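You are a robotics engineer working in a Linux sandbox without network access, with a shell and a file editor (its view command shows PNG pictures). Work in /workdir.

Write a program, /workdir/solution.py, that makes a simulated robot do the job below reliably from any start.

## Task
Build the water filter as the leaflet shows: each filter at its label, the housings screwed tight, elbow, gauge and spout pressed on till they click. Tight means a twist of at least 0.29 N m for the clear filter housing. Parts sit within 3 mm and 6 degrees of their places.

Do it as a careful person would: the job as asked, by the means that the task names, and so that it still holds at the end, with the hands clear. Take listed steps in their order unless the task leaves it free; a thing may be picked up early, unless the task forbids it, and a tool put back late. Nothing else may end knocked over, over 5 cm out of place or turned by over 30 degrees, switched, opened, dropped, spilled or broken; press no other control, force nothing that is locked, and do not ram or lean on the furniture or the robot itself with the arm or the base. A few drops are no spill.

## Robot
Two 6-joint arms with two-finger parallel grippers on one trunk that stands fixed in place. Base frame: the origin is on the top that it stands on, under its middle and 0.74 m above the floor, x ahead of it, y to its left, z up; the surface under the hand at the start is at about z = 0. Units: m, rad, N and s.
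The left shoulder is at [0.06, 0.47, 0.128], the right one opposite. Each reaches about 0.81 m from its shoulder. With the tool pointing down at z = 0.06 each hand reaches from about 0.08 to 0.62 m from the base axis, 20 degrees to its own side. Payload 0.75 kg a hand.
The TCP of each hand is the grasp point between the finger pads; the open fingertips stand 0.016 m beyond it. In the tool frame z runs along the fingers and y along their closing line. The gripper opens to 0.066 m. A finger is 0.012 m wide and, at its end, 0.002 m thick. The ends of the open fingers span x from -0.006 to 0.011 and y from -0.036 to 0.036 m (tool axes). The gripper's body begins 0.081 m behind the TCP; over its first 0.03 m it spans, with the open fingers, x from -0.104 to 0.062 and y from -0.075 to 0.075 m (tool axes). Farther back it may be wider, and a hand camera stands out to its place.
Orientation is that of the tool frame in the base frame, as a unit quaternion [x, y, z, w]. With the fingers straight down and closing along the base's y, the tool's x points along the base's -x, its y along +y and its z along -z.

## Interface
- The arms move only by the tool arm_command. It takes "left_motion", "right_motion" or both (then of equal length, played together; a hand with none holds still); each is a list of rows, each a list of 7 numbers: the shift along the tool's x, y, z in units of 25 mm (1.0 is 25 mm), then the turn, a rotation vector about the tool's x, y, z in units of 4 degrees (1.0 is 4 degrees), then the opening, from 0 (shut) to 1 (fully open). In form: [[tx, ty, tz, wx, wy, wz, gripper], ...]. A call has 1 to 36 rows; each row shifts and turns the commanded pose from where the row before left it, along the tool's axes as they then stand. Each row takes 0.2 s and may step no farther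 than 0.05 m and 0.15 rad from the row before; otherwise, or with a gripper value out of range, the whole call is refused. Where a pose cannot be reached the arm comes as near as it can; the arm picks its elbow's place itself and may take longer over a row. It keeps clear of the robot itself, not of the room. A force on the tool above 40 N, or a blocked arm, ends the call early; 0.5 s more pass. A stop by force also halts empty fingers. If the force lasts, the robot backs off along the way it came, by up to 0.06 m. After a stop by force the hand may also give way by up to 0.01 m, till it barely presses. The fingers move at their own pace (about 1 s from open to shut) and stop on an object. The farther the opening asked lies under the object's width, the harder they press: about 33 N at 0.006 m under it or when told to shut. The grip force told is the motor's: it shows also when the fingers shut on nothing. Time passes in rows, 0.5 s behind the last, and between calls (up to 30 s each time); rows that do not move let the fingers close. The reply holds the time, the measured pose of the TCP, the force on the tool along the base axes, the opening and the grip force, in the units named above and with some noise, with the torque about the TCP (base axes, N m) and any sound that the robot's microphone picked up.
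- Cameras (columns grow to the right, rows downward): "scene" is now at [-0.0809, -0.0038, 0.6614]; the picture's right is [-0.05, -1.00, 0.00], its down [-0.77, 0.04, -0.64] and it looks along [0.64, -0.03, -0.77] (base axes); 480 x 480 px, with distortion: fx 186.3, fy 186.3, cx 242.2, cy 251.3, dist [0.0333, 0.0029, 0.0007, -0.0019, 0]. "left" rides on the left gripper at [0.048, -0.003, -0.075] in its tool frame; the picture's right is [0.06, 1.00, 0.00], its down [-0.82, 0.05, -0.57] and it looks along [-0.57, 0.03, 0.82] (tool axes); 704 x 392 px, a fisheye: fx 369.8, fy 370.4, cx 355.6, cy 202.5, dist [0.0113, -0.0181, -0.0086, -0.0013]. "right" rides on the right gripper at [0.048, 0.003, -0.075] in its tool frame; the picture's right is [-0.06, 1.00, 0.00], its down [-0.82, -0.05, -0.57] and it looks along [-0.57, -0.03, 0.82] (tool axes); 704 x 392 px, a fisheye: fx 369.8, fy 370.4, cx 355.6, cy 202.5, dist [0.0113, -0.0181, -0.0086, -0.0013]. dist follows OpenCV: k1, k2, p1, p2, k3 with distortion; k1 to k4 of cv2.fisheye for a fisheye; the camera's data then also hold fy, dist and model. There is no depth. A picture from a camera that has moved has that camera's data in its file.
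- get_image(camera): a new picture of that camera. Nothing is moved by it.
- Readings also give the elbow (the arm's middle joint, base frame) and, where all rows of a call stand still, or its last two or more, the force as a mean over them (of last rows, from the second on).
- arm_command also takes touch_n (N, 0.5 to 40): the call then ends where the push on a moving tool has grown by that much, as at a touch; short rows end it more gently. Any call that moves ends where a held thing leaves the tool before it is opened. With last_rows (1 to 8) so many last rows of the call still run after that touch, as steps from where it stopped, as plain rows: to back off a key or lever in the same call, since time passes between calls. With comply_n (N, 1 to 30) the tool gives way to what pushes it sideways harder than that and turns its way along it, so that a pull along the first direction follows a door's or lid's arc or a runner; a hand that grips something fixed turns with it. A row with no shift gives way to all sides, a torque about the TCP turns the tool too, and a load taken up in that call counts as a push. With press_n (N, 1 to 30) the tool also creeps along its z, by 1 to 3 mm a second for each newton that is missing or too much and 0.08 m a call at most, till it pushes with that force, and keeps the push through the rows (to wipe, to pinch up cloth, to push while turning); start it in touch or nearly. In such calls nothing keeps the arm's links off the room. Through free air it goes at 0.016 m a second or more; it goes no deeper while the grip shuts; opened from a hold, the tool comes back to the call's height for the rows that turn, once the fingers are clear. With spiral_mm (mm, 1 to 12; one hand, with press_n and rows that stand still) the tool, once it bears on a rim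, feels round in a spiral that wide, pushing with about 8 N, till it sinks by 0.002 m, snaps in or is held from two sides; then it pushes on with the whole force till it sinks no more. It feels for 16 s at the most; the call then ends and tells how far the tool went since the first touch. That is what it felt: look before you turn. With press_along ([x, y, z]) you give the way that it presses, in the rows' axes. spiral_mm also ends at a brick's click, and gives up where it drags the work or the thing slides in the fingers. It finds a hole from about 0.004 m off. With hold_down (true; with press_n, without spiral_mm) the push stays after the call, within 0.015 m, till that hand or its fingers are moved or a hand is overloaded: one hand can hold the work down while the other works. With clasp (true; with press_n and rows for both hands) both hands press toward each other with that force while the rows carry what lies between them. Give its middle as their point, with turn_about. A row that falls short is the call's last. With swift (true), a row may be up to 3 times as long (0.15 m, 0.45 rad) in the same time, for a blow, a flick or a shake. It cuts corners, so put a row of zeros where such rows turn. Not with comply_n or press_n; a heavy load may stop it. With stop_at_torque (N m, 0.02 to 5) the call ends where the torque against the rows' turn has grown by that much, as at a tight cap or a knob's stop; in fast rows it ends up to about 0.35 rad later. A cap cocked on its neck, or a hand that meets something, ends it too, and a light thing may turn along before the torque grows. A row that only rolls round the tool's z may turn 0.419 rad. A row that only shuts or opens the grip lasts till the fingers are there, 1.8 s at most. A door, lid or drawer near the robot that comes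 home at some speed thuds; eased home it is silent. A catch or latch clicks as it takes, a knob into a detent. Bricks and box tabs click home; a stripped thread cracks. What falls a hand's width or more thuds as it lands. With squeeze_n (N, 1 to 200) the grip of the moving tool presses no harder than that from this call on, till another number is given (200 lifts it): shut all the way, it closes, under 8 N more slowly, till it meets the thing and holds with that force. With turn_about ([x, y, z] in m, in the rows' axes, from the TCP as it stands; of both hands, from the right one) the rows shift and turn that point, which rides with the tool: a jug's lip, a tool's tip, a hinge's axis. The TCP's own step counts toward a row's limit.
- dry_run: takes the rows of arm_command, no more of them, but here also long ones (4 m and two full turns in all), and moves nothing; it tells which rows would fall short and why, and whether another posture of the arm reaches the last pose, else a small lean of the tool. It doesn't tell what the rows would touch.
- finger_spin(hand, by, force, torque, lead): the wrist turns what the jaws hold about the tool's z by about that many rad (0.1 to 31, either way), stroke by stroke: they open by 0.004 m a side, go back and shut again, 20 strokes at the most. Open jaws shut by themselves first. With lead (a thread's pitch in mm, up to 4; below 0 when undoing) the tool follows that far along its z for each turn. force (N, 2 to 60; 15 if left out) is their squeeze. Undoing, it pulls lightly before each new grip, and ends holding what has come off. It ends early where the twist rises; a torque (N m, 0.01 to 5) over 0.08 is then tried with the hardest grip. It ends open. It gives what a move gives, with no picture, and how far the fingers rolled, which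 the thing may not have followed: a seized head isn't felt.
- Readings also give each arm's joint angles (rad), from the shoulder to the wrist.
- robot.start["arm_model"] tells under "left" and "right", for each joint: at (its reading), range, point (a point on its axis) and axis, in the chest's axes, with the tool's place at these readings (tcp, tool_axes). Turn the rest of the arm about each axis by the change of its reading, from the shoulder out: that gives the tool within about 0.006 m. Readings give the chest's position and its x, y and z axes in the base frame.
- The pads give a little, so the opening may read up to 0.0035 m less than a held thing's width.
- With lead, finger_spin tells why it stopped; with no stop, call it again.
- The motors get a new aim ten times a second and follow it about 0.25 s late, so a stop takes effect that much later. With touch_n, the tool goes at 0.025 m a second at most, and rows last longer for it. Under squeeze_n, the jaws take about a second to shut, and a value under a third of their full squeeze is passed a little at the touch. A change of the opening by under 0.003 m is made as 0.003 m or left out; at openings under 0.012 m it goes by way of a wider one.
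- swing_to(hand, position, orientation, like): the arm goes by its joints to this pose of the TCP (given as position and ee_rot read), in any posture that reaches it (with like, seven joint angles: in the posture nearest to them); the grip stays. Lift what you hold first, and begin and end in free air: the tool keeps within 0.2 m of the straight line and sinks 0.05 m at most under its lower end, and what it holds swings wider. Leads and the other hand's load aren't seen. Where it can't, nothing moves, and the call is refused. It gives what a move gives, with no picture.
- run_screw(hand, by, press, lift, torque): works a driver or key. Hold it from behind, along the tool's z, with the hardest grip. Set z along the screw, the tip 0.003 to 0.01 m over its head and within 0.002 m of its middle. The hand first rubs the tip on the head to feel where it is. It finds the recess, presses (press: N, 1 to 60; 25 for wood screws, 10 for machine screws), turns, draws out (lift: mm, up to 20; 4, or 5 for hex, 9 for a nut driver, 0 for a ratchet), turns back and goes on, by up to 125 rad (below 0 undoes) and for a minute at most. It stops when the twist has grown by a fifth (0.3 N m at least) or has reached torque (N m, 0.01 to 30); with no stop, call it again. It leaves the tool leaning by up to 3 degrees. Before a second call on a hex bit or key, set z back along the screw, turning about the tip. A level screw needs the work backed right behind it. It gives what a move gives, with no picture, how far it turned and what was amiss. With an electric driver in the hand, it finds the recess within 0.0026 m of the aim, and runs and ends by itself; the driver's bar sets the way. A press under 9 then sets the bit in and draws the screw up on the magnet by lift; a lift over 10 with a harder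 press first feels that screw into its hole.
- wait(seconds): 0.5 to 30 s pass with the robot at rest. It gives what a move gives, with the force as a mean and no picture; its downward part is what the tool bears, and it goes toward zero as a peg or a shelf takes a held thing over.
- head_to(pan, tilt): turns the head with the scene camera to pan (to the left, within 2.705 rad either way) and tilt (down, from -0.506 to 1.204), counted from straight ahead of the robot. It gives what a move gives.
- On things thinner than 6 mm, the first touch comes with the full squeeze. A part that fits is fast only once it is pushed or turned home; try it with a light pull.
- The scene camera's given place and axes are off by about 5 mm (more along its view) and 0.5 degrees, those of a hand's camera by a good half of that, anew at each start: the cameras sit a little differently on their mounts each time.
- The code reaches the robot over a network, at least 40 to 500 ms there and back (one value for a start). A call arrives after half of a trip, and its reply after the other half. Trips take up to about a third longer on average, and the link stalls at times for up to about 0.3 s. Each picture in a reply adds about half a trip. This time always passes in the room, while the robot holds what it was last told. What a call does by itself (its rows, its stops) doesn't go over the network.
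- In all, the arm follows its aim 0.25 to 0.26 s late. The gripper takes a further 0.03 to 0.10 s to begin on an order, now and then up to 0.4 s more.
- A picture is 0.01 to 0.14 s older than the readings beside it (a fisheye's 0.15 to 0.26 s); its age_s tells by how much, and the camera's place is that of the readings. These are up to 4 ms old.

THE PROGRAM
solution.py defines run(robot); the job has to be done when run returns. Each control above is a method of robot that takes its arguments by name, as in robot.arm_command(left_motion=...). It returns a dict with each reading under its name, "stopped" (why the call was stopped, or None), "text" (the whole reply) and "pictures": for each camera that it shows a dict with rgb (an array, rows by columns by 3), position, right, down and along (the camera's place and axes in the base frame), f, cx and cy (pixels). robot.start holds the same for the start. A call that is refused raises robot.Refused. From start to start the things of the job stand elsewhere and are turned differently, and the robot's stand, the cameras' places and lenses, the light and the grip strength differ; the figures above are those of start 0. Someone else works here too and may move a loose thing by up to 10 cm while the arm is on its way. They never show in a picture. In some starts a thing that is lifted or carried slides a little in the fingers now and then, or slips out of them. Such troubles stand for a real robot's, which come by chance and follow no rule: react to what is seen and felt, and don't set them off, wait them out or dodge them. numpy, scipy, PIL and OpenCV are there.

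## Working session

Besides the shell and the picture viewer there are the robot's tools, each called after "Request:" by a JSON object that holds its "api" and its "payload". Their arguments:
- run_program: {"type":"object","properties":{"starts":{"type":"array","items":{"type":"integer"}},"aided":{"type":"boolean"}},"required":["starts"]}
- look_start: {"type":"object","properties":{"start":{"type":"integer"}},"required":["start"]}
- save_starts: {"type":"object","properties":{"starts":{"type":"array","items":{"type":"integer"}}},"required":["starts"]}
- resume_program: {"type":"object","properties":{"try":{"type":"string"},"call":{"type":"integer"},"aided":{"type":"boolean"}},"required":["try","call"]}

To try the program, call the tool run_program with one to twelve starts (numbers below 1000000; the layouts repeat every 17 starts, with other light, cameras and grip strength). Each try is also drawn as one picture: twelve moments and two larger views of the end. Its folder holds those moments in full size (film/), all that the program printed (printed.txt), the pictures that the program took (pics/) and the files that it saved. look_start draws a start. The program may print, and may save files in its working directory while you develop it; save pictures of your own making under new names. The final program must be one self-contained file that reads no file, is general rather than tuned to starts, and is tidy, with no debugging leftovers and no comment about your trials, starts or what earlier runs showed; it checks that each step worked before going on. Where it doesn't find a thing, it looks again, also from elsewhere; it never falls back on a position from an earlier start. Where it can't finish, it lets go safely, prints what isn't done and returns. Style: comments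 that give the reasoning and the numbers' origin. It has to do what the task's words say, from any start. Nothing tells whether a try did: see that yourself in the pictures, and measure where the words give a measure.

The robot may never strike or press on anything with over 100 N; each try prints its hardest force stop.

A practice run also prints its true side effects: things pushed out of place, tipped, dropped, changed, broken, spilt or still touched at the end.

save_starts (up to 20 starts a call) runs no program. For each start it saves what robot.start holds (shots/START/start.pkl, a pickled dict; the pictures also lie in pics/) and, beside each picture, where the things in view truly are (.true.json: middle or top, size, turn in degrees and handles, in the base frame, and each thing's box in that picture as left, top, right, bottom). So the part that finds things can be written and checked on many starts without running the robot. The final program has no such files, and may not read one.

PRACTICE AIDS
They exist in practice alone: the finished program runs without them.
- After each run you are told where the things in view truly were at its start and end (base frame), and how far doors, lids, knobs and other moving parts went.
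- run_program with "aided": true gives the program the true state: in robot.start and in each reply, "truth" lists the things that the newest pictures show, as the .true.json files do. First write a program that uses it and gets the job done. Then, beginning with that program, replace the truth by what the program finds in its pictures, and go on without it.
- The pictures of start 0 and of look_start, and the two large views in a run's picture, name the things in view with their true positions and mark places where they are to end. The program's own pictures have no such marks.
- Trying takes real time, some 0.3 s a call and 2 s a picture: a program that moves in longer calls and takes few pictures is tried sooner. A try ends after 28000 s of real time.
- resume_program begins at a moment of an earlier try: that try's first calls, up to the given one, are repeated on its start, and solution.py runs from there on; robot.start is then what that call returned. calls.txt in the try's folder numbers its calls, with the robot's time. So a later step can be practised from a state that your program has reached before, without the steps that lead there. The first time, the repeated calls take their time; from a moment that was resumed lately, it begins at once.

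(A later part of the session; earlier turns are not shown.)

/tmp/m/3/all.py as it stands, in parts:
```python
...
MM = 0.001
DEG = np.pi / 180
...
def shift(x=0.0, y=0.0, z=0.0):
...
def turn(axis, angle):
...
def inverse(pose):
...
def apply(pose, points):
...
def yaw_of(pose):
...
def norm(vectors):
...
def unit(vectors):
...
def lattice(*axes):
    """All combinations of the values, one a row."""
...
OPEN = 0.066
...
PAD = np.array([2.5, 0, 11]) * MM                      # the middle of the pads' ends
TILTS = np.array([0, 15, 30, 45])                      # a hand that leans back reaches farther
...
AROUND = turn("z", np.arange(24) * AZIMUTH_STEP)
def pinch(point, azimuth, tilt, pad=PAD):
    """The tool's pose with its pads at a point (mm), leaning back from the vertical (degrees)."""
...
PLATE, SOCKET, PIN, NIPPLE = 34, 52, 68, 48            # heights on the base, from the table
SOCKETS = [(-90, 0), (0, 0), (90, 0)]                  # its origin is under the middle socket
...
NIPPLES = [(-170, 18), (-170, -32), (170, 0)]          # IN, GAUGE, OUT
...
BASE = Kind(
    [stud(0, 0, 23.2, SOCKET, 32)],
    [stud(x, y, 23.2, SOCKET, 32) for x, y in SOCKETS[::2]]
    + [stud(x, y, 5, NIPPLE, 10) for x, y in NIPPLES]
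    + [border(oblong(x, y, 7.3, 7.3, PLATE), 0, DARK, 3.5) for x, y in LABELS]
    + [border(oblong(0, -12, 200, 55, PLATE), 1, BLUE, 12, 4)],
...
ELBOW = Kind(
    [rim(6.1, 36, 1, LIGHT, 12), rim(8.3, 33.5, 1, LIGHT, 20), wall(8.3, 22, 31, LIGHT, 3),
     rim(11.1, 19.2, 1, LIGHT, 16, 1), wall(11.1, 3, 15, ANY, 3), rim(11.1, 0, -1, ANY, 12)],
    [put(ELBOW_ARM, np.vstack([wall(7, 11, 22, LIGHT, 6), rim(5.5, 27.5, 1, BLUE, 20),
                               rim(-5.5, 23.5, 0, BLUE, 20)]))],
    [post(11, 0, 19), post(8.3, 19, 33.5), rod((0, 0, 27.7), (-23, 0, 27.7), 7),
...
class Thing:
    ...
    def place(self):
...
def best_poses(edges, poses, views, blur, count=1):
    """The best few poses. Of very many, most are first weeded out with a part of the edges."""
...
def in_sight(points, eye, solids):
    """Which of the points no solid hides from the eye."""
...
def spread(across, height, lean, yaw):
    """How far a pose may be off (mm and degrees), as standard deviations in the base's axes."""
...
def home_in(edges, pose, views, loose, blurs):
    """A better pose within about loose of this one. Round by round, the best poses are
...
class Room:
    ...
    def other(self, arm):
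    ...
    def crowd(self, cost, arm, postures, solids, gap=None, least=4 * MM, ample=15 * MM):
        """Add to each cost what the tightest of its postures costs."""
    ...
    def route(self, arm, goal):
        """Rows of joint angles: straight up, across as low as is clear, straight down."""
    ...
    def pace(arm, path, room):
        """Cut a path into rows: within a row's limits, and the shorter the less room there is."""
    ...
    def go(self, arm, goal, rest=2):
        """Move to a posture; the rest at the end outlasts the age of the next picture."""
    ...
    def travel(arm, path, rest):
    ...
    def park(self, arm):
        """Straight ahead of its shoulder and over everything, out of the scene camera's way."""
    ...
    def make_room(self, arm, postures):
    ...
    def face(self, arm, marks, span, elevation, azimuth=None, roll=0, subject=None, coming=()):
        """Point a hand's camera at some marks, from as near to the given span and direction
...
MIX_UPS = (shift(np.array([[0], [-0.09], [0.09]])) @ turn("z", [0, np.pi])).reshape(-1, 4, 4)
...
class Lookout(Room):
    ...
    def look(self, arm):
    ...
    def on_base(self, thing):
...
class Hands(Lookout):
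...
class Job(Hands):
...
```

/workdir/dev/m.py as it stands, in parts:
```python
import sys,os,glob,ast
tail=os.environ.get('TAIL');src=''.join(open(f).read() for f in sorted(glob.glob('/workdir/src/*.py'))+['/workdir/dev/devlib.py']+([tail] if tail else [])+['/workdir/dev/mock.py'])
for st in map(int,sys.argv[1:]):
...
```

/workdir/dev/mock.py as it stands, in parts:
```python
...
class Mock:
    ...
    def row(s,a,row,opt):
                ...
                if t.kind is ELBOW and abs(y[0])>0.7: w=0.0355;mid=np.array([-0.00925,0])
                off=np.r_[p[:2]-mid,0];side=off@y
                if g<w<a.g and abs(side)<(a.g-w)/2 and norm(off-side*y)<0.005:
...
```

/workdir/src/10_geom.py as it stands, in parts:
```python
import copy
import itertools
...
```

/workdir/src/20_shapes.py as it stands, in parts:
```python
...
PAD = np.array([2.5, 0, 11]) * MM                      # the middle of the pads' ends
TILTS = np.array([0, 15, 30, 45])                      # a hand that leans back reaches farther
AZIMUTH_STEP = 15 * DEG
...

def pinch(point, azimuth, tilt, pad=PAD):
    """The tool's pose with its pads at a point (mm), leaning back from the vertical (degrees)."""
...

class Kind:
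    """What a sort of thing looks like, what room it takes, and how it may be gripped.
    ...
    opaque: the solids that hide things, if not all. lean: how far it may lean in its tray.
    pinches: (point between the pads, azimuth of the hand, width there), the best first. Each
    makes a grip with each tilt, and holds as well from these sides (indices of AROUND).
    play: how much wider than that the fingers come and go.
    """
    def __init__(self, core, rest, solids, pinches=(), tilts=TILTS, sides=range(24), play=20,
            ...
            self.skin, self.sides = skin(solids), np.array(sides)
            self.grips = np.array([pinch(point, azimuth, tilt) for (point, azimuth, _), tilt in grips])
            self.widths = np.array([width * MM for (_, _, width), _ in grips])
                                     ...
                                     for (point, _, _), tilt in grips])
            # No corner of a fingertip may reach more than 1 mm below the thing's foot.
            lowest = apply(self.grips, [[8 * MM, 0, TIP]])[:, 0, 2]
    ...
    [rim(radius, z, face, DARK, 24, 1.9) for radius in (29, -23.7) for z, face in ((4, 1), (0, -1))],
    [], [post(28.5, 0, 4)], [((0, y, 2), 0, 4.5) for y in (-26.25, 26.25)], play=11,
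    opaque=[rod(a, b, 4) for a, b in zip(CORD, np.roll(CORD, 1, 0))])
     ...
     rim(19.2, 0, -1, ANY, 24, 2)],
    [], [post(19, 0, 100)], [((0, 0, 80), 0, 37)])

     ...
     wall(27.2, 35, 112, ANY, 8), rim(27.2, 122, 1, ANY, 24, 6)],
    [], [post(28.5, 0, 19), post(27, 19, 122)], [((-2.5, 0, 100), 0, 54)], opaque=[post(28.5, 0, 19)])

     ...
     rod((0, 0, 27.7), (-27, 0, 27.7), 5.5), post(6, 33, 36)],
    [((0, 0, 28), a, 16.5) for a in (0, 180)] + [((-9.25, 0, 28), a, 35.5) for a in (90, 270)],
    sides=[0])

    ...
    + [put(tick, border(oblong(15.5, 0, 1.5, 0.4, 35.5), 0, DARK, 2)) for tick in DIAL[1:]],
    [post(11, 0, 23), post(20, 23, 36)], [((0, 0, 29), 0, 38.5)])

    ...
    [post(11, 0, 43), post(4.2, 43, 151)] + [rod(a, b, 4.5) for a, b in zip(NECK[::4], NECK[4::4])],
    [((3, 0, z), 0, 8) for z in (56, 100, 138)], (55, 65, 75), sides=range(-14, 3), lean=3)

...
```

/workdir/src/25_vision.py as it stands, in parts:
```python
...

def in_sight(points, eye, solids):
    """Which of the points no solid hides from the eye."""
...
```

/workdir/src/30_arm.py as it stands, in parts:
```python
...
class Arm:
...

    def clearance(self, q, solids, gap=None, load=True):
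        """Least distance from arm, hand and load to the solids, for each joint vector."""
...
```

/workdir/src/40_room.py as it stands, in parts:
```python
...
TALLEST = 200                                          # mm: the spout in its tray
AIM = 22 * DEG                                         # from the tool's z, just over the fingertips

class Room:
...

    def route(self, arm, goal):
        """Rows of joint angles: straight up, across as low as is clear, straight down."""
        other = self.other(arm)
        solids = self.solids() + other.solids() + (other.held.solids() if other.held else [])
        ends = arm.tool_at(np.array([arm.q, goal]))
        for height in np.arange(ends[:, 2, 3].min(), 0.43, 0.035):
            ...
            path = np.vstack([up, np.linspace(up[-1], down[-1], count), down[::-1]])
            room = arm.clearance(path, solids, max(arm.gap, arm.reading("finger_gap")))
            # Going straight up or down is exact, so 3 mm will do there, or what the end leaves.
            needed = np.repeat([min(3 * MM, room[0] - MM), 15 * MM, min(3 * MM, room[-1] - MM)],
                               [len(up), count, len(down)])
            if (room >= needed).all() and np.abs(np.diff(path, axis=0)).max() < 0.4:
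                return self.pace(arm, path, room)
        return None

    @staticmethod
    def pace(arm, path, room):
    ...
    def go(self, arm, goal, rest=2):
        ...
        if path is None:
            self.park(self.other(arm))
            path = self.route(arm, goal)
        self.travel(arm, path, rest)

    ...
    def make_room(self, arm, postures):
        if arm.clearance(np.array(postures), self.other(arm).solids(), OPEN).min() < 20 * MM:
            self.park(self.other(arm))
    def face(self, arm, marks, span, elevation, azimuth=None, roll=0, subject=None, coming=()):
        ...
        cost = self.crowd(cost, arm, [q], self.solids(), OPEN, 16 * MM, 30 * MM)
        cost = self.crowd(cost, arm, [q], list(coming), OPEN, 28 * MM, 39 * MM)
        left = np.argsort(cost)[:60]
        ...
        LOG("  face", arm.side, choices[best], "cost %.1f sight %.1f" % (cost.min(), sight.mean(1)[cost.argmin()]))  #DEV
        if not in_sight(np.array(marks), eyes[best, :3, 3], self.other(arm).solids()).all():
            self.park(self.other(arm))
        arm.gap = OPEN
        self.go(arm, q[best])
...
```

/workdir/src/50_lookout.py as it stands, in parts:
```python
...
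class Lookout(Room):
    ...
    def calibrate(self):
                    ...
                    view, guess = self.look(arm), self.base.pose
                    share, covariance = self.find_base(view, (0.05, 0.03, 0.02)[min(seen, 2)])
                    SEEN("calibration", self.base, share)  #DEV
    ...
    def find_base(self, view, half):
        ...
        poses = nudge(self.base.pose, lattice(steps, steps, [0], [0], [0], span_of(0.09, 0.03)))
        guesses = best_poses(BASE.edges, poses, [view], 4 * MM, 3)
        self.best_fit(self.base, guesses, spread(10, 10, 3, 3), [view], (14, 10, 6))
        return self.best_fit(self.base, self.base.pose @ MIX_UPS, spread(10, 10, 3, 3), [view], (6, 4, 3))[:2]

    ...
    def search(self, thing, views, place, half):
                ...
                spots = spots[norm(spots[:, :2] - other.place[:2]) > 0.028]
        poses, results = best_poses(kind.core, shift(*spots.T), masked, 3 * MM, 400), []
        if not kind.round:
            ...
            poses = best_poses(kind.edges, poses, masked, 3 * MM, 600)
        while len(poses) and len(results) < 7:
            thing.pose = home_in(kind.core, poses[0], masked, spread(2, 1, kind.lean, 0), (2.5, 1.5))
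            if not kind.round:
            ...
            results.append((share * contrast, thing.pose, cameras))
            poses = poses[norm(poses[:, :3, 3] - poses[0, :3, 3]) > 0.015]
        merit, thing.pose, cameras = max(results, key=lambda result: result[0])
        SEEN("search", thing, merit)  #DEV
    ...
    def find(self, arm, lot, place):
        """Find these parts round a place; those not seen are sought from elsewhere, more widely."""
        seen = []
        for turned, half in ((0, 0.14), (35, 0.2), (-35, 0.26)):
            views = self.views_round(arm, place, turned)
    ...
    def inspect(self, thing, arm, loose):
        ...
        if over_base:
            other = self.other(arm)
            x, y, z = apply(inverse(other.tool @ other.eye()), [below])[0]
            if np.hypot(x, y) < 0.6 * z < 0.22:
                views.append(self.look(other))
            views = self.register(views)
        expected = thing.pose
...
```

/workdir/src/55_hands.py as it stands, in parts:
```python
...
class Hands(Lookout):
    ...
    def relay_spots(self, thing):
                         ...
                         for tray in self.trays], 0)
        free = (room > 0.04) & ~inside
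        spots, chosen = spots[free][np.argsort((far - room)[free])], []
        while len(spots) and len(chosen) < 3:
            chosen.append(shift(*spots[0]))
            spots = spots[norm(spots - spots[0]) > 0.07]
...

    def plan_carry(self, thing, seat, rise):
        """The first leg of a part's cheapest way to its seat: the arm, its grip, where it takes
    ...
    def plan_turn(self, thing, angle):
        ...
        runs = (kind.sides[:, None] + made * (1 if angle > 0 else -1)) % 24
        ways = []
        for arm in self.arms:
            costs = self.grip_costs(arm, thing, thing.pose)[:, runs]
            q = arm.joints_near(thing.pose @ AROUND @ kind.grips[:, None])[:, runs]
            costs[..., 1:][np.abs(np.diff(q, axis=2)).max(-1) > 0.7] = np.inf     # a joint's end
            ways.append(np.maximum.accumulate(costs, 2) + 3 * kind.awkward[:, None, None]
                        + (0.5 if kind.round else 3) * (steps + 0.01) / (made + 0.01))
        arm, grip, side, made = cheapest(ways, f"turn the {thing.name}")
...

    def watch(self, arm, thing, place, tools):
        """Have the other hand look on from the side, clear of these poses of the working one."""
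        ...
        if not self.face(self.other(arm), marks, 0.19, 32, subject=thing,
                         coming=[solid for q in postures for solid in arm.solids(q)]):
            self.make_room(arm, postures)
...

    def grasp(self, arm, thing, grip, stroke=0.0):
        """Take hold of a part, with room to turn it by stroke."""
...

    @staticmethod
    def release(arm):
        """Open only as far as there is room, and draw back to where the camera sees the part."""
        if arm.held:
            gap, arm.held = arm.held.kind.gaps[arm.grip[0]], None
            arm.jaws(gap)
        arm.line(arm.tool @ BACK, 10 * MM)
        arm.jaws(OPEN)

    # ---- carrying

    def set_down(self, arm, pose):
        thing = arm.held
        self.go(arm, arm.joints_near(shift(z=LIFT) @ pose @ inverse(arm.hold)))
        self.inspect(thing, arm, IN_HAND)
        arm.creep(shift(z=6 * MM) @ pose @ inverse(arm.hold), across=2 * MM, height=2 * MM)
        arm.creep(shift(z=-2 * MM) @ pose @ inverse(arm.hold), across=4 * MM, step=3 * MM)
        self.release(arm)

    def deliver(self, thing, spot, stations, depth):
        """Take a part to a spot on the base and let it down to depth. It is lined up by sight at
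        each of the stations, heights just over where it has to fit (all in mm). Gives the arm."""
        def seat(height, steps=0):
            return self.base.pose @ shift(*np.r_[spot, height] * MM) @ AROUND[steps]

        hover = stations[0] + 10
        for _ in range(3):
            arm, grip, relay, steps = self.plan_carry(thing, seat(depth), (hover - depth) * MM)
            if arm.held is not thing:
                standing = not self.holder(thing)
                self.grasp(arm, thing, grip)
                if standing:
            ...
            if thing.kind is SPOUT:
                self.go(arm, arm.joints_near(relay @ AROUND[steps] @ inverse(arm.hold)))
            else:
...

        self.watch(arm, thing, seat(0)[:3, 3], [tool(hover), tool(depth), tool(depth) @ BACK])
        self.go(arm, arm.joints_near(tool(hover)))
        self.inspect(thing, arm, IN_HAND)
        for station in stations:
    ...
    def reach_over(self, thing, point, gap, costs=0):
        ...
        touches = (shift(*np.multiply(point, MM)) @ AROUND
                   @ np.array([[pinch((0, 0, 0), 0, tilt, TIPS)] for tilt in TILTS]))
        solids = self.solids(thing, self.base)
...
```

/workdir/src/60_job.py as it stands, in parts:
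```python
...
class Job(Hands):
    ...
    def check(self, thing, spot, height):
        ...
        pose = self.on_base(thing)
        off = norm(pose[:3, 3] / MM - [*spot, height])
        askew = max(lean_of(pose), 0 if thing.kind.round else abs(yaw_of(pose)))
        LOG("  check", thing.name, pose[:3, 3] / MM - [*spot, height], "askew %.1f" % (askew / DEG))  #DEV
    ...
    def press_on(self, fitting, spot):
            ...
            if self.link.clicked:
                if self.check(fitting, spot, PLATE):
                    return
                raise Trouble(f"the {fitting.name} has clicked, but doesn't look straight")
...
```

```bash
cd /workdir && cat > dev/ed.py <<'EOF'
import glob
def sub(n,a,b):
    p=n if '/' in n else glob.glob(f'/workdir/src/{n}*')[0]
    s=open(p).read();assert s.count(a)==1,(p,s.count(a),a);open(p,'w').write(s.replace(a,b))
def between(n,a,b,new):
    p=n if '/' in n else glob.glob(f'/workdir/src/{n}*')[0]
    s=open(p).read();i=s.index(a);j=s.index(b,i) if b else len(s);open(p,'w').write(s[:i]+new+s[j:])
EOF
python3 - <<'EOF'
exec(open('dev/ed.py').read())
sub('40','''        if not in_sight(np.array(marks), eyes[best, :3, 3], self.other(arm).solids()).all():
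            self.park(self.other(arm))
''','''        self.make_room(arm, [q[best]])
''')
sub('40','''or what the end leaves.
            needed = np.repeat([min(3 * MM, room[0] - MM), 15 * MM, min(3 * MM, room[-1] - MM)],
                               [len(up), count, len(down)])''','''or what the start leaves.
            needed = np.repeat([min(3 * MM, room[0] - MM), 15 * MM, 3 * MM], [len(up), count, len(down)])''')
sub('50','''        seen = []
        for turned''','''        self.park(self.other(arm))
        seen = []
        for turned''')
sub('55','''for q in postures for solid''','''for q in (arm.q, *postures) for solid''')
sub('55','''        self.go(arm, arm.joints_near(shift(z=LIFT) @ pose @ inverse(arm.hold)))
''','''        self.carry(arm, shift(z=LIFT) @ pose)
''')
sub('55','''self.go(arm, arm.joints_near(relay @ AROUND[steps] @ inverse(arm.hold)))''','''self.carry(arm, relay @ AROUND[steps])''')
sub('55','''self.go(arm, arm.joints_near(tool(hover)))''','''self.carry(arm, seat(hover, steps))''')
sub('55','''    def set_down(''','''    def carry(self, arm, pose):
        goal = arm.joints_near(pose @ inverse(arm.hold))
        self.make_room(arm, [goal])
        self.go(arm, goal)

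    def set_down(''')
sub('20','[0, 15, 30, 45])    ','[0, 15, 30, 45, 60])')
sub('50',"self.best_fit(self.base, self.base.pose @ MIX_UPS, spread(10, 10, 3, 3), [view], (6, 4, 3))[:2]","self.best_fit(self.base, [self.base.pose], spread(10, 10, 3, 3), [view], (4, 3))[:2]")
EOF
dev/mall.sh $(seq 0 16); head -30 /tmp/m/2/out.txt | grep calibration | cut -c1-130
```

```text
1 elbow: the elbow didn't click
4 elbow: no way to turn the elbow
1 0 BAD ['elbow'] sim 1078s cpu 31s calls 736 pics 191 real 60s ((0.0028), 'base')
1 housing 2: the housing isn't down on its ring
1 housing 2: the fingers didn't close on the housing
1 housing 2: the housing isn't down on its ring
1 1 OK sim 1057s cpu 28s calls 697 pics 165 real 54s ((-0.008), 'housing')
3 ring 1: the ring doesn't lie flat
1 ring 1: no clear way for the left arm
1 ring 1: the ring doesn't lie flat
1 housing 1: the base isn't where it was
2 housing 1: no clear way for the right arm
2 housing 1: the housing isn't down on its ring
1 2 BAD ['ring', 'resin', 'housing', 'housing', 'housing', 'elbow', 'gauge', 'spout'] sim 874s cpu 27s calls 598 pics 156 real 51s ((-
1 3 OK sim 998s cpu 29s calls 641 pics 151 real 54s ((0.0024), 'base')
1 4 OK sim 946s cpu 26s calls 630 pics 155 real 50s ((0.0021), 'base')
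1 elbow: the elbow has clicked, but doesn't look straight
5 gauge: no clear way for the right arm
1 withdrawing: no clear way for the right arm
5 spout: no clear way for the right arm
1 withdrawing: no clear way for the right arm
1 5 BAD ['gauge', 'spout'] sim 866s cpu 25s calls 581 pics 139 real 50s ((0.0025), 'base')
5 spout: the base isn't where it was
1 6 BAD ['spout'] sim 1055s cpu 28s calls 630 pics 149 real 51s ((0.0024), 'base')
2 spout: the base isn't where it was
1 7 OK sim 960s cpu 26s calls 648 pics 165 real 50s ((0.0015), 'base')
1 filter 3: the base isn't where it was
2 housing 3: the housing isn't down on its ring
1 8 OK sim 979s cpu 26s calls 649 pics 160 real 49s ((0.0021), 'base')
2 housing 3: the housing isn't down on its ring
1 elbow: the elbow has clicked, but doesn't look straight
1 spout: the base isn't where it was
1 9 OK sim 991s cpu 27s calls 678 pics 168 real 53s ((0.0026), 'base')
5 spout: the base isn't where it was
1 10 BAD ['spout'] sim 967s cpu 26s calls 612 pics 145 real 50s ((0.0018), 'base')
1 housing 1: the housing isn't down on its ring
1 elbow: the elbow has clicked, but doesn't look straight
1 11 OK sim 1005s cpu 29s calls 683 pics 163 real 55s ((0.0024), 'housing')
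1 spout: the base isn't where it was
1 12 OK sim 985s cpu 26s calls 633 pics 158 real 51s ((0.0028), 'base')
1 housing 2: the housing isn't down on its ring
3 spout: the base isn't where it was
1 13 OK sim 1091s cpu 29s calls 693 pics 163 real 56s ((0.0017), 'base')
1 filter 1: the filter doesn't sit on its pin
1 elbow: the elbow has clicked, but doesn't look straight
5 gauge: the gauge has clicked, but doesn't look straight
1 spout: the base isn't where it was
1 14 BAD ['gauge'] sim 1172s cpu 31s calls 793 pics 194 real 60s ((0.0021), 'base')
1 housing 1: the housing isn't down on its ring
2 housing 3: the housing isn't down on its ring
5 elbow: no clear way for the right arm
1 15 BAD ['elbow'] sim 1124s cpu 29s calls 722 pics 160 real 56s ((0.0022), 'base')
1 elbow: the elbow has clicked, but doesn't look straight
5 spout: no clear way for the left arm
1 16 BAD ['spout'] sim 968s cpu 29s calls 637 pics 150 real 52s ((0.0028), 'base')
[5 10s] calibration base 0.71 at [264.3 -29.   -1. ] lean 6.2 yaw -11.7 ERR [-33.4  13.3  -1. ] 1.3
[7 15s] calibration base 0.62 at [233.8 -34.1  -1.7] lean 1.1 yaw -11.4 ERR [-63.9   8.2  -1.7] 1.6
[9 20s] calibration base 0.68 at [238.3 -23.4  -1.3] lean 0.6 yaw -11.0 ERR [-59.4  18.9  -1.3] 2.0
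[11 24s] calibration base 0.76 at [238.2 -24.   -0.2] lean 0.2 yaw -11.5 ERR [-59.5  18.3  -0.2] 1.5
[13 27s] calibration base 0.75 at [239.7 -26.9  -0.4] lean 0.2 yaw -11.3 ERR [-58.   15.4  -0.4] 1.7
[15 31s] calibration base 0.64 at [239.2 -27.2  -0.7] lean 0.0 yaw -11.5 ERR [-58.5  15.1  -0.7] 1.5
[18 39s] calibration base 0.62 at [222.  -15.6  -0.6] lean 1.5 yaw -13.0 ERR [-75.7  26.7  -0.6] -0.0
[20 45s] calibration base 0.63 at [217.4 -30.1  -1.5] lean 0.8 yaw -12.7 ERR [-80.3  12.2  -1.5] 0.3
```

```bash
cd /workdir && cat > dev/ctx.sh <<'EOF'
#!/bin/bash
# ctx.sh file pattern before exclude
f=$1; [ -f "$f" ] || f=/tmp/m/$1/out.txt
grep -v "${4:-zzz}" $f | grep -m1 -B$3 -A${5:-0} "$2" | sed 's/  */ /g' | cut -c1-125; echo
EOF
chmod +x dev/ctx.sh; dev/ctx.sh 6 "TROUBLE" 6 creep; dev/ctx.sh 8 "TROUBLE" 5 creep;  dev/ctx.sh 9 "TROUBLE" 8 "creep\|MOCK g"; dev/ctx.sh 9 "look straight" 9 "creep\|press"; dev/ctx.sh 16 "no clear" 4 "creep\|regis";  dev/ctx.sh 15 "no clear" 4 "creep\|regis"; dev/ctx.sh 5 "no clear" 4 "creep\|regis"; grep "plan.*elbow" /tmp/m/0/out.txt
```

```text
[582 918s] STEP spout 0
[582 918s] plan spout right grip 0 -8 turn 0 [inf 2.1]
[584 925s] inspect 1 spout 0.93 at [ 450.1 -362.7 4. ] lean 2.8 yaw 92.2 ERR [ 1.2 -0.4 -0.3] -0.1
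[588 930s] MOCK gripped spout off [-1.2 -3.9 0. ] z 55.6
[589 932s] gripped gap 8.0 33 [0 0 1]
[590 933s] face left [300. 32. 1.] cost 0.9 sight 1.0
[594 949s] TROUBLE the base isn't where it was

[239 344s] STEP filter 3 0
[239 344s] plan filter left grip 4 19 turn 17 [4.5 5.6]
[242 353s] inspect 1 filter 0.63 at [ 323.4 -232.8 3.6] lean 0.1 ERR [ 1.8 -3.4 -0.4] resin
[246 359s] MOCK gripped resin off [ 0.8 -3.6 0. ] z 79.1
[247 361s] gripped gap 37.0 33 [0 0 1]
[250 367s] TROUBLE the base isn't where it was

[463 699s] stroke 17.3 [-0.6 1.4 -8.3] [0. 0. 3.2] [0. 0. 5.]
[470 711s] >> arm_command {'stop_at_torque': 0.15} [] torque
[470 711s] stroke 23.0 [-0.1 0.8 -9.7] [0. 0. 5.3] [ 0. 0. 45.]
[472 713s] wring [ 0. 0. 53.5] 0.54
[478 719s] register 79 base 0.83 at [250.8 20. -1.5] lean 0.2 yaw 73.3 ERR [-0. -1. -1.5] -0.1
[478 719s] register 72 base 0.89 at [250.8 20.8 -0.4] lean 0.1 yaw 73.4 ERR [-0. -0.2 -0.4] 0.0
[478 719s] inspect 2 onbase housing 0.77 at [89.8 0.1 35.5] lean 0.3 ERR [-0.2 0.1 -2.5]
[478 719s] check housing [-0.2 0.1 -2.5] askew 0.3
[478 719s] TROUBLE the housing isn't down on its ring

[551 818s] inspect 2 onbase elbow 0.69 at [-170. 18.2 35.4] lean 0.3 yaw 0.1 ERR [-0. 0.2 0.4] -0.0
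[553 821s] MOCK strain 3.3
[554 822s] >> arm_command {} ['heard: snap'] 
[554 822s] MOCK strain 3.3
[555 823s] MOCK strain 3.3
[560 828s] register 79 base 0.92 at [250.9 21.3 -0.6] lean 0.2 yaw 73.4 ERR [ 0.1 0.3 -0.6] 0.1
[560 828s] register 39 base 0.72 at [250.8 23.1 1.1] lean 0.2 yaw 73.2 ERR [-0. 2. 1.1] -0.2
[560 828s] inspect 2 onbase elbow 0.61 at [-173.4 19.1 31.6] lean 2.3 yaw 0.9 ERR [-3.4 1.1 -2.4] 0.8
[560 828s] check elbow [-3.4 1.1 -2.4] askew 2.3
[560 828s] TROUBLE the elbow has clicked, but doesn't look straight

[606 914s] inspect 1 spout 0.88 at [ 442.5 -371.4 4.6] lean 3.5 yaw 95.5 ERR [0.7 0.6 0.3] -0.1
[610 920s] MOCK gripped spout off [-1.9 1.3 0. ] z 57.1
[611 921s] gripped gap 8.0 33 [0 0 1]
[612 923s] face left [260. 32. 1.] cost 0.9 sight 1.0
[613 928s] TROUBLE no clear way for the left arm

[576 894s] inspect 1 elbow 0.72 at [ 279.6 -369.5 4.9] lean 0.7 yaw -90.2 ERR [-0.1 -0.1 0.9] 0.1
[580 900s] MOCK gripped elbow off [-0.2 -0.2 0. ] z 26.8
[581 902s] gripped gap 35.5 33 [0 0 1]
[582 903s] face left [260. 32. 1.6] cost 3.5 sight 1.0
[584 910s] TROUBLE no clear way for the right arm

[565 845s] station 52 miss [-0.1 0.2 0.6]
[579 859s] inspect 2 onbase gauge 0.93 at [-170.3 -31.9 34.6] lean 0.4 yaw -0.1 ERR [-0.3 0.1 -0.4] 0.1
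[579 859s] plan turn gauge left grip 0 16 stroke 0 of 0 [3.2 inf]
[579 859s] face right [120. 32. 1.6] cost 6.7 sight 0.8
[580 866s] TROUBLE no clear way for the right arm

[469 720s]  plan elbow right grip 8 0 turn 5  [inf 5.7]
[500 762s]  plan turn elbow left grip 3 0 stroke -45 of -75 [12.6 25.6]
[517 783s]  plan turn elbow left grip 2 0 stroke -0 of -30 [607.8   inf]
[536 803s]  plan turn elbow left grip 2 0 stroke -0 of -30 [607.8   inf]
[552 820s]  plan turn elbow left grip 3 0 stroke -15 of -30 [14.4  inf]
[569 839s]  plan turn elbow left grip 3 0 stroke -0 of -15 [311.4   inf]
[586 857s]  plan turn elbow left grip 3 0 stroke -0 of -15 [311.3   inf]
[601 874s]  plan turn elbow left grip 3 0 stroke -0 of -15 [311.8   inf]
```

```bash
cd /workdir && cat > dev/p1.py <<'EOF'
import sys,glob,json,pickle
for f in sorted(glob.glob('/workdir/src/*.py'))+['/workdir/dev/devlib.py','/workdir/dev/layouts.py']: exec(open(f).read())
_OUT[0]=sys.stdout
class R_: pass
def world(st,upto):
    r=R_();r.start=pickle.load(open(f'/workdir/shots/{st%17}/start.pkl','rb'));j=Job(r);T=layout(st);j.unseen=[]
    for t in j.things:
        u=[u for u in T if u.kind is t.kind][0];T.remove(u);t.pose=u.pose
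    L=[(t,s,z) for ts,z in((j.rings,34),(j.filters,52),(j.housings,38)) for t,s in zip(ts,SOCKETS)]+[(t,s,34) for t,s in zip(j.fittings,NIPPLES)]
    for t,s,z in L[:upto]: t.pose=j.base.pose@shift(*np.r_[s,z]*MM);j.mounted.add(t)
    return j
if __name__=='__main__':
  for st in range(17):
    j=world(st,9);e=j.fittings[0];S=j.base.pose@shift(*np.r_[NIPPLES[0],34]*MM)
    C=np.array([j.grip_costs(a,e,S)[:,0]+ELBOW.awkward for a in j.arms])
    print(st,'base',j.base.place[:2]/MM,'%.0f'%(yaw_of(j.base.pose)/DEG),'d',[int(norm((S[:3,3]-a.shoulder)[:2])/MM) for a in j.arms],' '.join('%s%d/%d:%.1f'%('LR'[a],(0,180,90,270)[f//5],TILTS[f%5],C[a,f]) for a,f in sorted(zip(*np.nonzero(np.isfinite(C))),key=lambda k:C[k])[:5]))
  j=world(0,9);e=j.fittings[0];S=j.base.pose@shift(*np.r_[NIPPLES[0],34]*MM);a=j.arms[0]
  for t in(35,40,45,50,55,60,65,70):
    q=a.joints_near(S@pinch((-9.25,0,28),90,t));print(t,q*DEG**-1,a.clearance(q,j.solids(e),0.055)/MM)
EOF
python3 dev/p1.py
```

```text
0 base [288.9 -87.8] -145 d [607, 599] R270/45:3.8
1 base [354.2  21.3] -69 d [378, 702] L0/15:1.1 L0/0:1.4 L270/30:2.3 L0/30:2.3 L270/45:3.1
2 base [297.7 -42.3] -13 d [463, 489] L0/0:1.3 R0/0:1.4 L270/30:2.2 L270/45:3.9 L270/60:4.5
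3 base [319.  -36.2] -91 d [437, 665] L0/15:1.2 L0/0:1.6 L0/30:2.2 L270/30:2.4 L0/45:3.3
4 base [292.6  12.7] -141 d [523, 687] L0/15:1.4 L0/0:1.7 L0/30:2.3 L0/45:3.9
5 base [280.3  19.6] -44 d [337, 630] L0/15:1.0 L0/0:1.3 L0/30:2.1 L270/30:2.3 L270/45:3.2
6 base [319.6   2.7] -134 d [529, 701] L0/15:1.4 L0/0:1.7 L0/30:2.3 L0/45:5.9
7 base [292.7 -54.2] 11 d [542, 405] R0/15:1.1 R0/0:1.4 L0/0:1.4 R90/60:4.8
8 base [274.3 115.9] 34 d [438, 509] R0/0:1.3 L0/0:1.4 R90/60:4.5 L270/60:6.3
9 base [252.5  19.5] 73 d [620, 355] R0/15:1.0 R0/0:1.5 R270/30:2.2 R0/30:2.5 R270/45:3.8
10 base [315.2   3.8] 133 d [700, 491] R0/15:1.4 R0/0:1.7 R270/30:2.1 R0/30:2.3 R0/45:3.1
11 base [282.5  21.8] -61 d [329, 667] L0/15:1.0 L0/0:1.4 L270/30:2.3 L0/30:2.5 L270/45:3.2
12 base [283.3  -3. ] 157 d [669, 535] R0/15:1.4 R0/0:1.8 R270/30:2.0 R0/30:3.0 R270/45:3.6
13 base [356.  23.] -90 d [418, 733] L0/15:1.2 L0/0:1.6 L0/30:2.2 L270/30:2.3 L0/45:3.2
14 base [361.   24.6] -92 d [426, 739] L0/15:1.3 L0/0:1.6 L0/30:2.2 L270/30:2.3 L0/45:3.2
15 base [303.6 -16. ] 2 d [479, 471] R0/0:1.3 L0/0:1.3 L270/30:2.4
16 base [292.6  28.6] -28 d [357, 601] L0/15:1.1 L0/0:1.4 L0/30:2.0 L270/30:2.3 L0/45:2.9
35 [-49.5  32.6  79.5  -5.8  33.2   9.3] -8.905113646091586
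40 [-49.3  30.8  84.9  -8.8  24.7  12.3] -3.5061050213388985
45 [-49.2  29.6  89.8 -14.8  16.4  18.4] 2.354738779068763
50 [-49.   28.8  94.  -32.3   8.6  35.9] 8.237152978168693
55 [ -48.8   28.6   97.7 -103.5    5.2  107.1] 10.718994560572913
60 [ -48.7   28.9  100.9 -150.5   11.1  154.1] 12.031648793573384
65 [ -48.6   29.7  103.5 -161.8   19.   165.5] 13.73285457681393
70 [ -48.5   31.   105.6 -166.4   27.1  170.1] 13.521243732467072
```

```bash
cd /workdir && python3 - <<'EOF'
exec(open('dev/ed.py').read())
between('20','def pinch(','class Kind','''def pinch(point, azimuth, tilt, sideways=0, pad=PAD):
    """The tool's pose with its pads at a point (mm), leaning back and sideways (degrees)."""
    return (shift(*np.multiply(point, MM)) @ turn("z", azimuth * DEG) @ turn("x", sideways * DEG)
            @ turn("y", np.pi - tilt * DEG) @ shift(*-np.array(pad)))


Pinch = collections.namedtuple("Pinch", "point width azimuth sideways cost", defaults=(0, 0, 0))


''')
sub('10','import copy','import collections\nimport copy')
sub('20','''    pinches: (point between the pads, azimuth of the hand, width there), the best first. Each
    makes a grip with each tilt, and holds as well from these sides (indices of AROUND).
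    play: how much wider than that the fingers come and go.''','''    pinches: each makes a grip with each tilt, and holds from these sides (indices of AROUND).
    play: how much wider than the thing the fingers come and go.''')
between('20','            self.grips = np.array([pinch','            # No corner','''            self.grips = np.array([pinch(p.point, p.azimuth, tilt, p.sideways) for p, tilt in grips])
            self.widths = np.array([p.width * MM for p, _ in grips])
            self.gaps = np.minimum(self.widths + play * MM, OPEN)
            self.awkward = np.array([p.cost + (tilt - tilts[0]) / 20 for p, tilt in grips])
''')
sub('20','[((0, y, 2), 0, 4.5) for','[Pinch((0, y, 2), 4.5) for')
sub('20','[((0, 0, 80), 0, 37)]','[Pinch((0, 0, 80), 37)]')
sub('20','[((-2.5, 0, 100), 0, 54)]','[Pinch((-2.5, 0, 100), 54)]')
sub('20','''    [((0, 0, 28), a, 16.5) for a in (0, 180)] + [((-9.25, 0, 28), a, 35.5) for a in (90, 270)],
    sides=[0])''','''    [Pinch((0, 0, 28), 16.5, azimuth) for azimuth in (0, 180)]                    # by its head
    + [Pinch((-9.25, 0, 28), 35.5, azimuth, cost=0.5) for azimuth in (90, 270)]   # end to end
    + [Pinch((-15, 0, 27), 14, 0, sideways, 1) for sideways in (-20, 20)],        # by its arm
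    sides=[0])''')
sub('20','[((0, 0, 29), 0, 38.5)]','[Pinch((0, 0, 29), 38.5)]')
sub('20','[((3, 0, z), 0, 8) for z in (56, 100, 138)], (55, 65, 75), sides=range(-14, 3), lean=3)','''[Pinch((3, 0, z), 8, cost=cost) for z, cost in ((56, 0), (100, 1.5), (138, 2.5))],
    tilts=(55, 65, 75), sides=range(-14, 3), lean=3)   # from the side, but not the neck's''')
sub('55','0, tilt, TIPS)','0, tilt, pad=TIPS)')
sub('55','''            ways.append(np.maximum.accumulate(costs, 2) + 3 * kind.awkward[:, None, None]
                        + (0.5 if kind.round else 3) * (steps + 0.01) / (made + 0.01))''','''            ways.append(np.maximum.accumulate(costs, 2) + 3 * kind.awkward[:, None, None]
                        + (0.5 if kind.round else 3) * strokes)''')
sub('55','''        ways = []
        for arm in self.arms:
            costs = self.grip_costs(arm, thing, thing.pose)[:, runs]''','''        strokes, ways = np.r_[np.inf if steps else 1, steps / made[1:]], []
        for arm in self.arms:
            costs = self.grip_costs(arm, thing, thing.pose)[:, runs]''')
between('40','        cost = self.crowd(cost, arm, [q], list(coming)',None,'''        others = self.other(arm).burdened() + list(coming)
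        cost = self.crowd(cost, arm, [q], others, OPEN, 25 * MM, 39 * MM)
        left = np.argsort(cost)[:80]
        screens = [solid for thing in self.things if thing is not subject for solid in thing.solids()]
        sight = in_sight(np.array(marks), eyes[left, None, :3, 3], screens + others).mean(1)
        cost[left] += 10 * (1 - sight)
        for best in sorted(left, key=cost.item)[:6]:
            path = self.route(arm, q[best], OPEN) if np.isfinite(cost[best]) else None
            if path is not None:
                LOG("  face", arm.side, choices[best], "cost %.1f" % cost[best])  #DEV
                arm.gap = OPEN
                self.travel(arm, path, 2)
                return True
        LOG("  face", arm.side, "NONE")  #DEV
        return False

''')
sub('40','''    def route(self, arm, goal):
        """Rows of joint angles: straight up, across as low as is clear, straight down."""
        other = self.other(arm)
        solids = self.solids() + other.solids() + (other.held.solids() if other.held else [])
''','''    def route(self, arm, goal):
        """Rows of joint angles: straight up, across as low as is clear, straight down."""
        solids = self.solids() + self.other(arm).burdened()
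''')
sub('40','self.route(arm, q[best], OPEN)','self.route(arm, q[best])')
sub('40','max(arm.gap, arm.reading("finger_gap")))','None if arm.held else OPEN)')
sub('40','''                return self.pace(arm, path, room)
        return None''','''                return self.pace(arm, path, room)
            why = "%.2f %s %s" % (height, np.array([part.min() for part in np.split(room, [len(up), len(up) + count])]) / MM, np.abs(np.diff(path, axis=0)).max(0))  #DEV
        LOG("  no route", arm.side, why, "from", arm.q, "to", goal, "ends", room[[0, -1]] / MM)  #DEV
        return None''')
sub('40',"self.other(arm).solids(), OPEN).min()","self.other(arm).burdened(), OPEN).min()")
sub('30','''    def clearance(self''','''    def burdened(self, q=None):
        """Its solids, and those of what it holds."""
        q = self.q if q is None else q
        load = self.held.kind.solids if self.held else []
        return self.solids(q) + [(self.tool_at(q) @ self.hold @ pose, size) for pose, size in load]

    def sees(self, point):
        """Whether a point is well within its camera's picture, and near enough to measure."""
        x, y, z = apply(inverse(self.tool @ self.eye()), [point])[0]
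        return np.hypot(x, y) < 0.6 * z and z < 0.36

    def clearance(self''')
sub('50','''            other = self.other(arm)
            x, y, z = apply(inverse(other.tool @ other.eye()), [below])[0]
            if np.hypot(x, y) < 0.6 * z < 0.22:
                views.append(self.look(other))
''','''            if self.other(arm).sees(below):
                views.append(self.look(self.other(arm)))
''')
between('55','    def watch(','    def grasp(','''    def arrive(self, arm, thing, tools, place=None):
        """Go to the first of the poses that the hand is to take. The other hand keeps clear of
        them all; with a place on the base, it watches that from the side."""
        postures, other = arm.joints_near(np.array(tools)), self.other(arm)
        coming = [solid for q in postures for solid in arm.burdened(q)]

        def watch():
            marks = np.r_[place[:2], 0] + lattice([-15, 15], [-15, 15], [SOCKET + 4]) * MM
            self.face(other, marks, 0.19, 32, subject=thing, coming=coming)

        if place is not None:
            watch()
        if other.held is not thing:
            self.make_room(arm, postures)
        self.go(arm, postures[0])
        if place is not None and not other.sees(place):
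            watch()

    def come_to(self, arm, thing, tools):
        """Stop short of the first of these poses, and look at the part."""
        self.arrive(arm, thing, [*tools[[0, -1]] @ BACK, *tools],
                    thing.place if thing in self.mounted else None)
        self.inspect(thing, arm, spread(3, 2, thing.kind.lean, 4))

''')
between('55','    def carry(','    def set_down(','')
sub('55','self.carry(arm, shift(z=LIFT) @ pose)','self.arrive(arm, thing, [shift(z=LIFT) @ pose @ inverse(arm.hold), pose @ inverse(arm.hold)])')
sub('55','self.carry(arm, relay @ AROUND[steps])','self.arrive(arm, thing, [relay @ AROUND[steps] @ inverse(arm.hold)])')
sub('55','''        self.watch(arm, thing, seat(0)[:3, 3], [tool(hover), tool(depth), tool(depth) @ BACK])
        self.carry(arm, seat(hover, steps))
''','''        self.arrive(arm, thing, [tool(hover), tool(depth), tool(depth) @ BACK], seat(PLATE)[:3, 3])
''')
sub('60','''        off = norm(pose[:3, 3] / MM - [*spot, height])
''','''        off = max(norm(pose[:2, 3] / MM - spot), pose[2, 3] / MM - height)
''')
sub('60','''                if self.check(fitting, spot, PLATE):
''','''                self.check(fitting, spot, PLATE)  #DEV
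                if abs(yaw_of(self.on_base(fitting))) < 6 * DEG:
''')
sub('25','''def in_sight(''','''def distinct(poses, apart, count, point=(0, 0, 0)):
    """The first few poses that put a point so far from where all earlier ones put it."""
    chosen = []
    while len(poses) and len(chosen) < count:
        chosen.append(poses[0])
        places = apply(poses, [point])[:, 0]
        poses = poses[norm(places - places[0]) > apart]
    return chosen


def in_sight(''')
sub('50','''        poses, results = best_poses(kind.core''','''        poses, results = best_poses(kind.core''')
sub('50','''        while len(poses) and len(results) < 7:
            thing.pose = home_in(kind.core, poses[0], masked''','''        for pose in distinct(poses, 0.015, 7):
            thing.pose = home_in(kind.core, pose, masked''')
sub('50','''            poses = poses[norm(poses[:, :3, 3] - poses[0, :3, 3]) > 0.015]
''','')
sub('50','''        guesses = best_poses(BASE.edges, poses, [view], 4 * MM, 3)
''','''        guesses = distinct(best_poses(BASE.edges, poses, [view], 4 * MM, 600), half / 4, 5)
''')
sub('50',"(0.05, 0.03, 0.02)","(0.11, 0.04, 0.025)")
between('55','        free = (room > 0.04)','    def plan_carry','''        free = (room > 0.04) & ~inside
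        return distinct(shift(*spots[free][np.argsort((far - room)[free])].T), 0.07, 3)

''')
EOF
dev/mall.sh $(seq 0 16) | sed 's/calls.*real//'; grep "no route" /tmp/m/{5,15,16}/out.txt | sed 's/  */ /g' | cut -c8-200 | awk -F: '{c[$1]++; if(c[$1]<4)print}'
```

```text
5 elbow: the fingers didn't close on the elbow
1 0 BAD ['elbow'] sim 1021s cpu 29s  54s ((0.0009), 'elbow')
1 housing 2: the housing isn't down on its ring
1 housing 2: the fingers didn't close on the housing
2 elbow: the fingers didn't close on the elbow
1 1 OK sim 1075s cpu 33s  60s ((-0.0078), 'housing')
1 gauge: no clear way for the left arm
1 2 OK sim 930s cpu 28s  52s ((0.0027), 'base')
3 elbow: the fingers didn't close on the elbow
1 3 OK sim 1017s cpu 38s  62s ((0.0028), 'base')
5 gauge: no clear way for the right arm
1 withdrawing: no clear way for the right arm
5 spout: no clear way for the right arm
1 withdrawing: no clear way for the right arm
1 4 BAD ['gauge', 'spout'] sim 832s cpu 26s  51s ((0.0015), 'base')
1 elbow: the elbow isn't where it should be
1 elbow: the fingers didn't close on the elbow
5 gauge: no clear way for the right arm
1 withdrawing: no clear way for the right arm
5 spout: no clear way for the right arm
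1 withdrawing: no clear way for the right arm
1 5 BAD ['gauge', 'spout'] sim 915s cpu 35s  63s ((0.0025), 'base')
1 housing 2: the housing isn't down on its ring
3 spout: the base isn't where it was
1 6 OK sim 1030s cpu 33s  61s ((0.0024), 'base')
1 7 OK sim 945s cpu 28s  53s ((0.0018), 'base')
1 spout: the base isn't where it was
1 8 OK sim 972s cpu 27s  53s ((0.0019), 'base')
1 9 OK sim 907s cpu 28s  55s ((0.0022), 'base')
1 10 OK sim 919s cpu 27s  54s ((0.0022), 'base')
5 gauge: no clear way for the right arm
1 withdrawing: no clear way for the right arm
5 spout: no clear way for the right arm
1 withdrawing: no clear way for the right arm
1 11 BAD ['gauge', 'spout'] sim 831s cpu 29s  57s ((0.0024), 'base')
1 filter 3: the filter doesn't sit on its pin
1 12 OK sim 1012s cpu 28s  54s ((0.0028), 'base')
1 13 OK sim 1007s cpu 31s  58s ((0.0028), 'base')
1 housing 2: the housing isn't down on its ring
1 14 OK sim 1001s cpu 30s  56s ((0.0022), 'base')
1 15 OK sim 1030s cpu 28s  53s ((0.0033), 'base')
1 16 OK sim 954s cpu 31s  55s ((-0.0023), 'housing')
5/out.txt:[502 776s] no route left 0.41 [ 7.9 18.4 -16.3] [0. 0.1 0.1 0. 0.1 0.1] from [-1.4 0.5 1.5 -0. 1.2 2.5] to [-1.2 0. 2. -0. 1.1 -0.5] ends [18.5 14. ]
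5/out.txt:[600 904s] no route right 0.43 [-6. 23.8 40. ] [0. 0. 0.1 0.1 0.1 0.1] from [ 1.5 0.7 0.9 -0.2 1.3 0.7] to [ 1.2 0.1 2.1 1.1 0.5 -1.5] ends [ 7.4 40. ]
5/out.txt:[600 904s] no route right 0.43 [-6. 23.8 24. ] [0. 0.1 0.2 0. 0.1 0.1] from [ 1.5 0.7 0.9 -0.2 1.3 0.7] to [ 1. 0.1 1.7 0.6 1.1 -1.3] ends [ 7.4 24. ]
16/out.txt:[116 194s] no route left 0.42 [-5.8 40. 18.1] [0. 0. 0.1 0. 0.1 0. ] from [-1.1 0.9 0.6 -0.1 1.9 2.8] to [-1.5 0.2 2. 1. 0.9 -1.9] ends [24.1 31.6]
16/out.txt:[116 194s] no route left 0.43 [-7. 40. 40.] [0. 0. 0.1 0. 0.1 0. ] from [-1.1 0.9 0.6 -0.1 1.9 2.8] to [-1.1 -0.3 2.2 0. 0.5 -0.1] ends [24.1 40. ]
16/out.txt:[116 194s] no route left 0.43 [-7. 40. 40.] [0. 0. 0.1 0. 0.1 0. ] from [-1.1 0.9 0.6 -0.1 1.9 2.8] to [-1.4 -0.2 2.1 0.5 0.7 -1. ] ends [24.1 40. ]
```

```bash
cd /workdir && dev/ctx.sh 1 "TROUBLE" 14 "creep\|MOCK g\|stroke\|>>\|wring"; dev/ctx.sh 14 "TROUBLE" 4 "creep";dev/ctx.sh 12 "TROUBLE" 4 "creep"; dev/ctx.sh 6 "base isn" 4 "creep\|MOCK g"; dev/ctx.sh 8 "base isn" 4 "creep\|MOCK g";  dev/ctx.sh 16 "CLOSE" 4 "creep\|regis"
python3 - <<'EOF'
exec(open('dev/ed.py').read())
between('40','    def route(','    @staticmethod\n    def pace','''    @staticmethod
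    def climb(arm, q, solids, gap):
        """Postures from q straight up. Where the end of the reach draws the hand toward
        something, it swerves."""
        path, tool = [q], arm.tool_at(q)
        enough = min(arm.clearance(q, solids, gap), 12 * MM) - 0.5 * MM
        for height in np.arange(tool[2, 3] + RUNG, CEILING, RUNG):
            tool[:3, 3] = *arm.tool_at(path[-1])[:2, 3], height
            choices = arm.joints_near(SWERVES @ tool)
            straight = arm.clearance(choices[0], solids, gap) > enough
            path.append(choices[0 if straight else arm.clearance(choices, solids, gap).argmax()])
        return np.array(path)

    def route(self, arm, goal):
        """Rows of joint angles: up, across as low as is clear, and down; or None."""
        solids, gap = self.solids() + self.other(arm).burdened(), None if arm.held else OPEN
        legs = [self.climb(arm, q, solids, gap) for q in (arm.q, goal)]
        for spare in range(max(map(len, legs)) - 1, -1, -3):
            up, down = (leg[:max(len(leg) - spare, 1)] for leg in legs)
            count = int(np.abs(up[-1] - down[-1]) @ [40, 30, 25, 12, 12, 6]) + 2
            path = np.vstack([up, np.linspace(up[-1], down[-1], count), down[::-1]])
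            room = arm.clearance(path, solids, gap)
            # Going up or down is exact, so 3 mm will do there, or what the start leaves.
            needed = np.repeat([min(3 * MM, room[0] - MM), 15 * MM, 3 * MM], [len(up), count, len(down)])
            if (room >= needed).all() and np.abs(np.diff(path, axis=0)).max() < 0.4:
                return self.pace(arm, path, room)
            why = "%s %.1f" % (np.array([part.min() for part in np.split(room, [len(up), len(up) + count])]) / MM, np.abs(np.diff(path, axis=0)).max())  #DEV
        LOG("  no route", arm.side, why, "from", arm.q, "to", goal, "ends", room[[0, -1]] / MM)  #DEV
        return None

''')
sub('40','''AIM = 22''','''CEILING, RUNG = 0.43, 0.012                            # how high a hand may climb, and in what steps
SWERVES = shift(*np.vstack([np.zeros(3), AROUND[::3, :3, 0] * 8 * MM]).T)
AIM = 22''')
sub('/workdir/dev/mock.py',"                off=np.r_[p[:2]-mid,0];","                if t.kind is ELBOW and abs(y[0])<0.7 and p[0]<-0.009: w=0.014;mid=np.array([-0.015,0]);y=unit(y*[1,1,0])\n                off=np.r_[p[:2]-mid,0];")
EOF
```

```text
[374 537s] register 154 base 0.93 at [362. 26.8 0.1] lean 0.1 yaw -68.6 ERR [-0.1 -0.3 0.1] -0.0
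[374 537s] inspect 2 onbase housing 0.57 at [-0.4 -0.4 55.7] lean 0.1 ERR [ 0. -0.1 -0.1]
[374 537s] station 56 miss [-0.5 0.2 -0.3]
[380 544s] face right [60. 32. 1.6] cost 6.0
[384 554s] register 84 base 0.93 at [361.6 27.7 -1.4] lean 0.3 yaw -68.6 ERR [-0.4 0.7 -1.4] -0.0
[384 554s] register 136 base 0.92 at [362.2 27.1 -0.2] lean 0.1 yaw -68.6 ERR [ 0.1 0. -0.2] 0.0
[384 554s] inspect 2 onbase housing 0.63 at [ 0.3 0.1 46.3] lean 0.1 ERR [ 0.3 0.1 -0.7]
[388 560s] gripped gap 54.0 33 [0 0 1]
[395 574s] MOCK strain 3.2
[419 620s] register 96 base 0.91 at [362. 26.8 -0.7] lean 0.2 yaw -68.6 ERR [-0. -0.3 -0.7] 0.0
[419 620s] register 143 base 0.91 at [362.2 27.1 -0.2] lean 0.1 yaw -68.6 ERR [ 0.1 0. -0.2] 0.0
[419 620s] inspect 2 onbase housing 0.25 at [-13.1 -2.8 37.2] lean 6.8 ERR [-13.1 -2.8 -0.8]
[419 620s] inspect 2 onbase housing 0.42 at [-12.5 10.7 25.6] lean 2.5 ERR [-12.5 10.7 -12.4]
[419 620s] check housing [-12.5 10.7 -12.4] askew 2.5
[419 620s] TROUBLE the housing isn't down on its ring

[414 616s] register 102 base 0.86 at [358.7 24. 0.2] lean 0.2 yaw -91.6 ERR [ 0.1 -0. 0.2] 0.0
[414 616s] inspect 2 onbase housing 0.20 at [-9.1 -5. 35.2] lean 4.9 ERR [-9.1 -5. -2.8]
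[414 616s] inspect 2 onbase housing 0.51 at [-0.6 -0.7 36.4] lean 6.3 ERR [-0.6 -0.7 -1.6]
[414 616s] check housing [-0.6 -0.7 -1.6] askew 6.3
[414 616s] TROUBLE the housing isn't down on its ring

[255 382s] register 55 base 0.87 at [285.6 2.6 -0.3] lean 0.2 yaw 157.0 ERR [ 0.4 0.2 -0.3] -0.0
[255 382s] register 91 base 0.89 at [285.2 2.3 0. ] lean 0.1 yaw 157.1 ERR [-0.1 -0.1 0. ] -0.0
[255 382s] inspect 2 onbase filter 0.64 at [90.6 0.3 54.8] lean 0.4 ERR [0.6 0.3 2.8] resin
[255 382s] check filter [0.6 0.3 2.8] askew 0.4
[255 382s] TROUBLE the filter doesn't sit on its pin

[650 987s] register 25 base 0.66 at [320.3 4.1 -0.2] lean 0.1 yaw -133.8 ERR [ 0. -0.6 -0.2] -0.1
[650 987s] inspect 2 onbase spout 0.93 at [169.5 0. 34.6] lean 0.3 yaw -0.4 ERR [-0.5 0. -0.4] 0.2
[650 987s] plan turn spout right grip 0 -6 stroke 0 of 0 [11.1 3.5]
[650 987s] face left [280. 32. 1.2] cost 1.5
[654 991s] TROUBLE the base isn't where it was

[578 917s] inspect 2 onbase spout 0.91 at [171.3 -1.4 60.9] lean 0.2 yaw 15.2 ERR [-0.7 -1.5 -1. ] -0.5
[585 922s] register 23 base 0.81 at [276.4 114.9 0.4] lean 0.1 yaw 34.4 ERR [-0.2 0.5 0.4] 0.1
[585 922s] inspect 2 onbase spout 0.89 at [170.4 0.4 51.9] lean 0.1 yaw 15.3 ERR [-0.7 -1.4 -1.2] -0.2
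[585 922s] station 52 miss [ 0.1 0.5 -0.1]
[598 936s] TROUBLE the base isn't where it was

[447 710s] MOCK strain 6.6
[448 711s] wring [ 0. 0. 53.6] 0.53
[448 711s] MOCK strain 6.5
[449 712s] MOCK strain 6.5
[450 714s] MOCK CLOSE right housing -2.3
```

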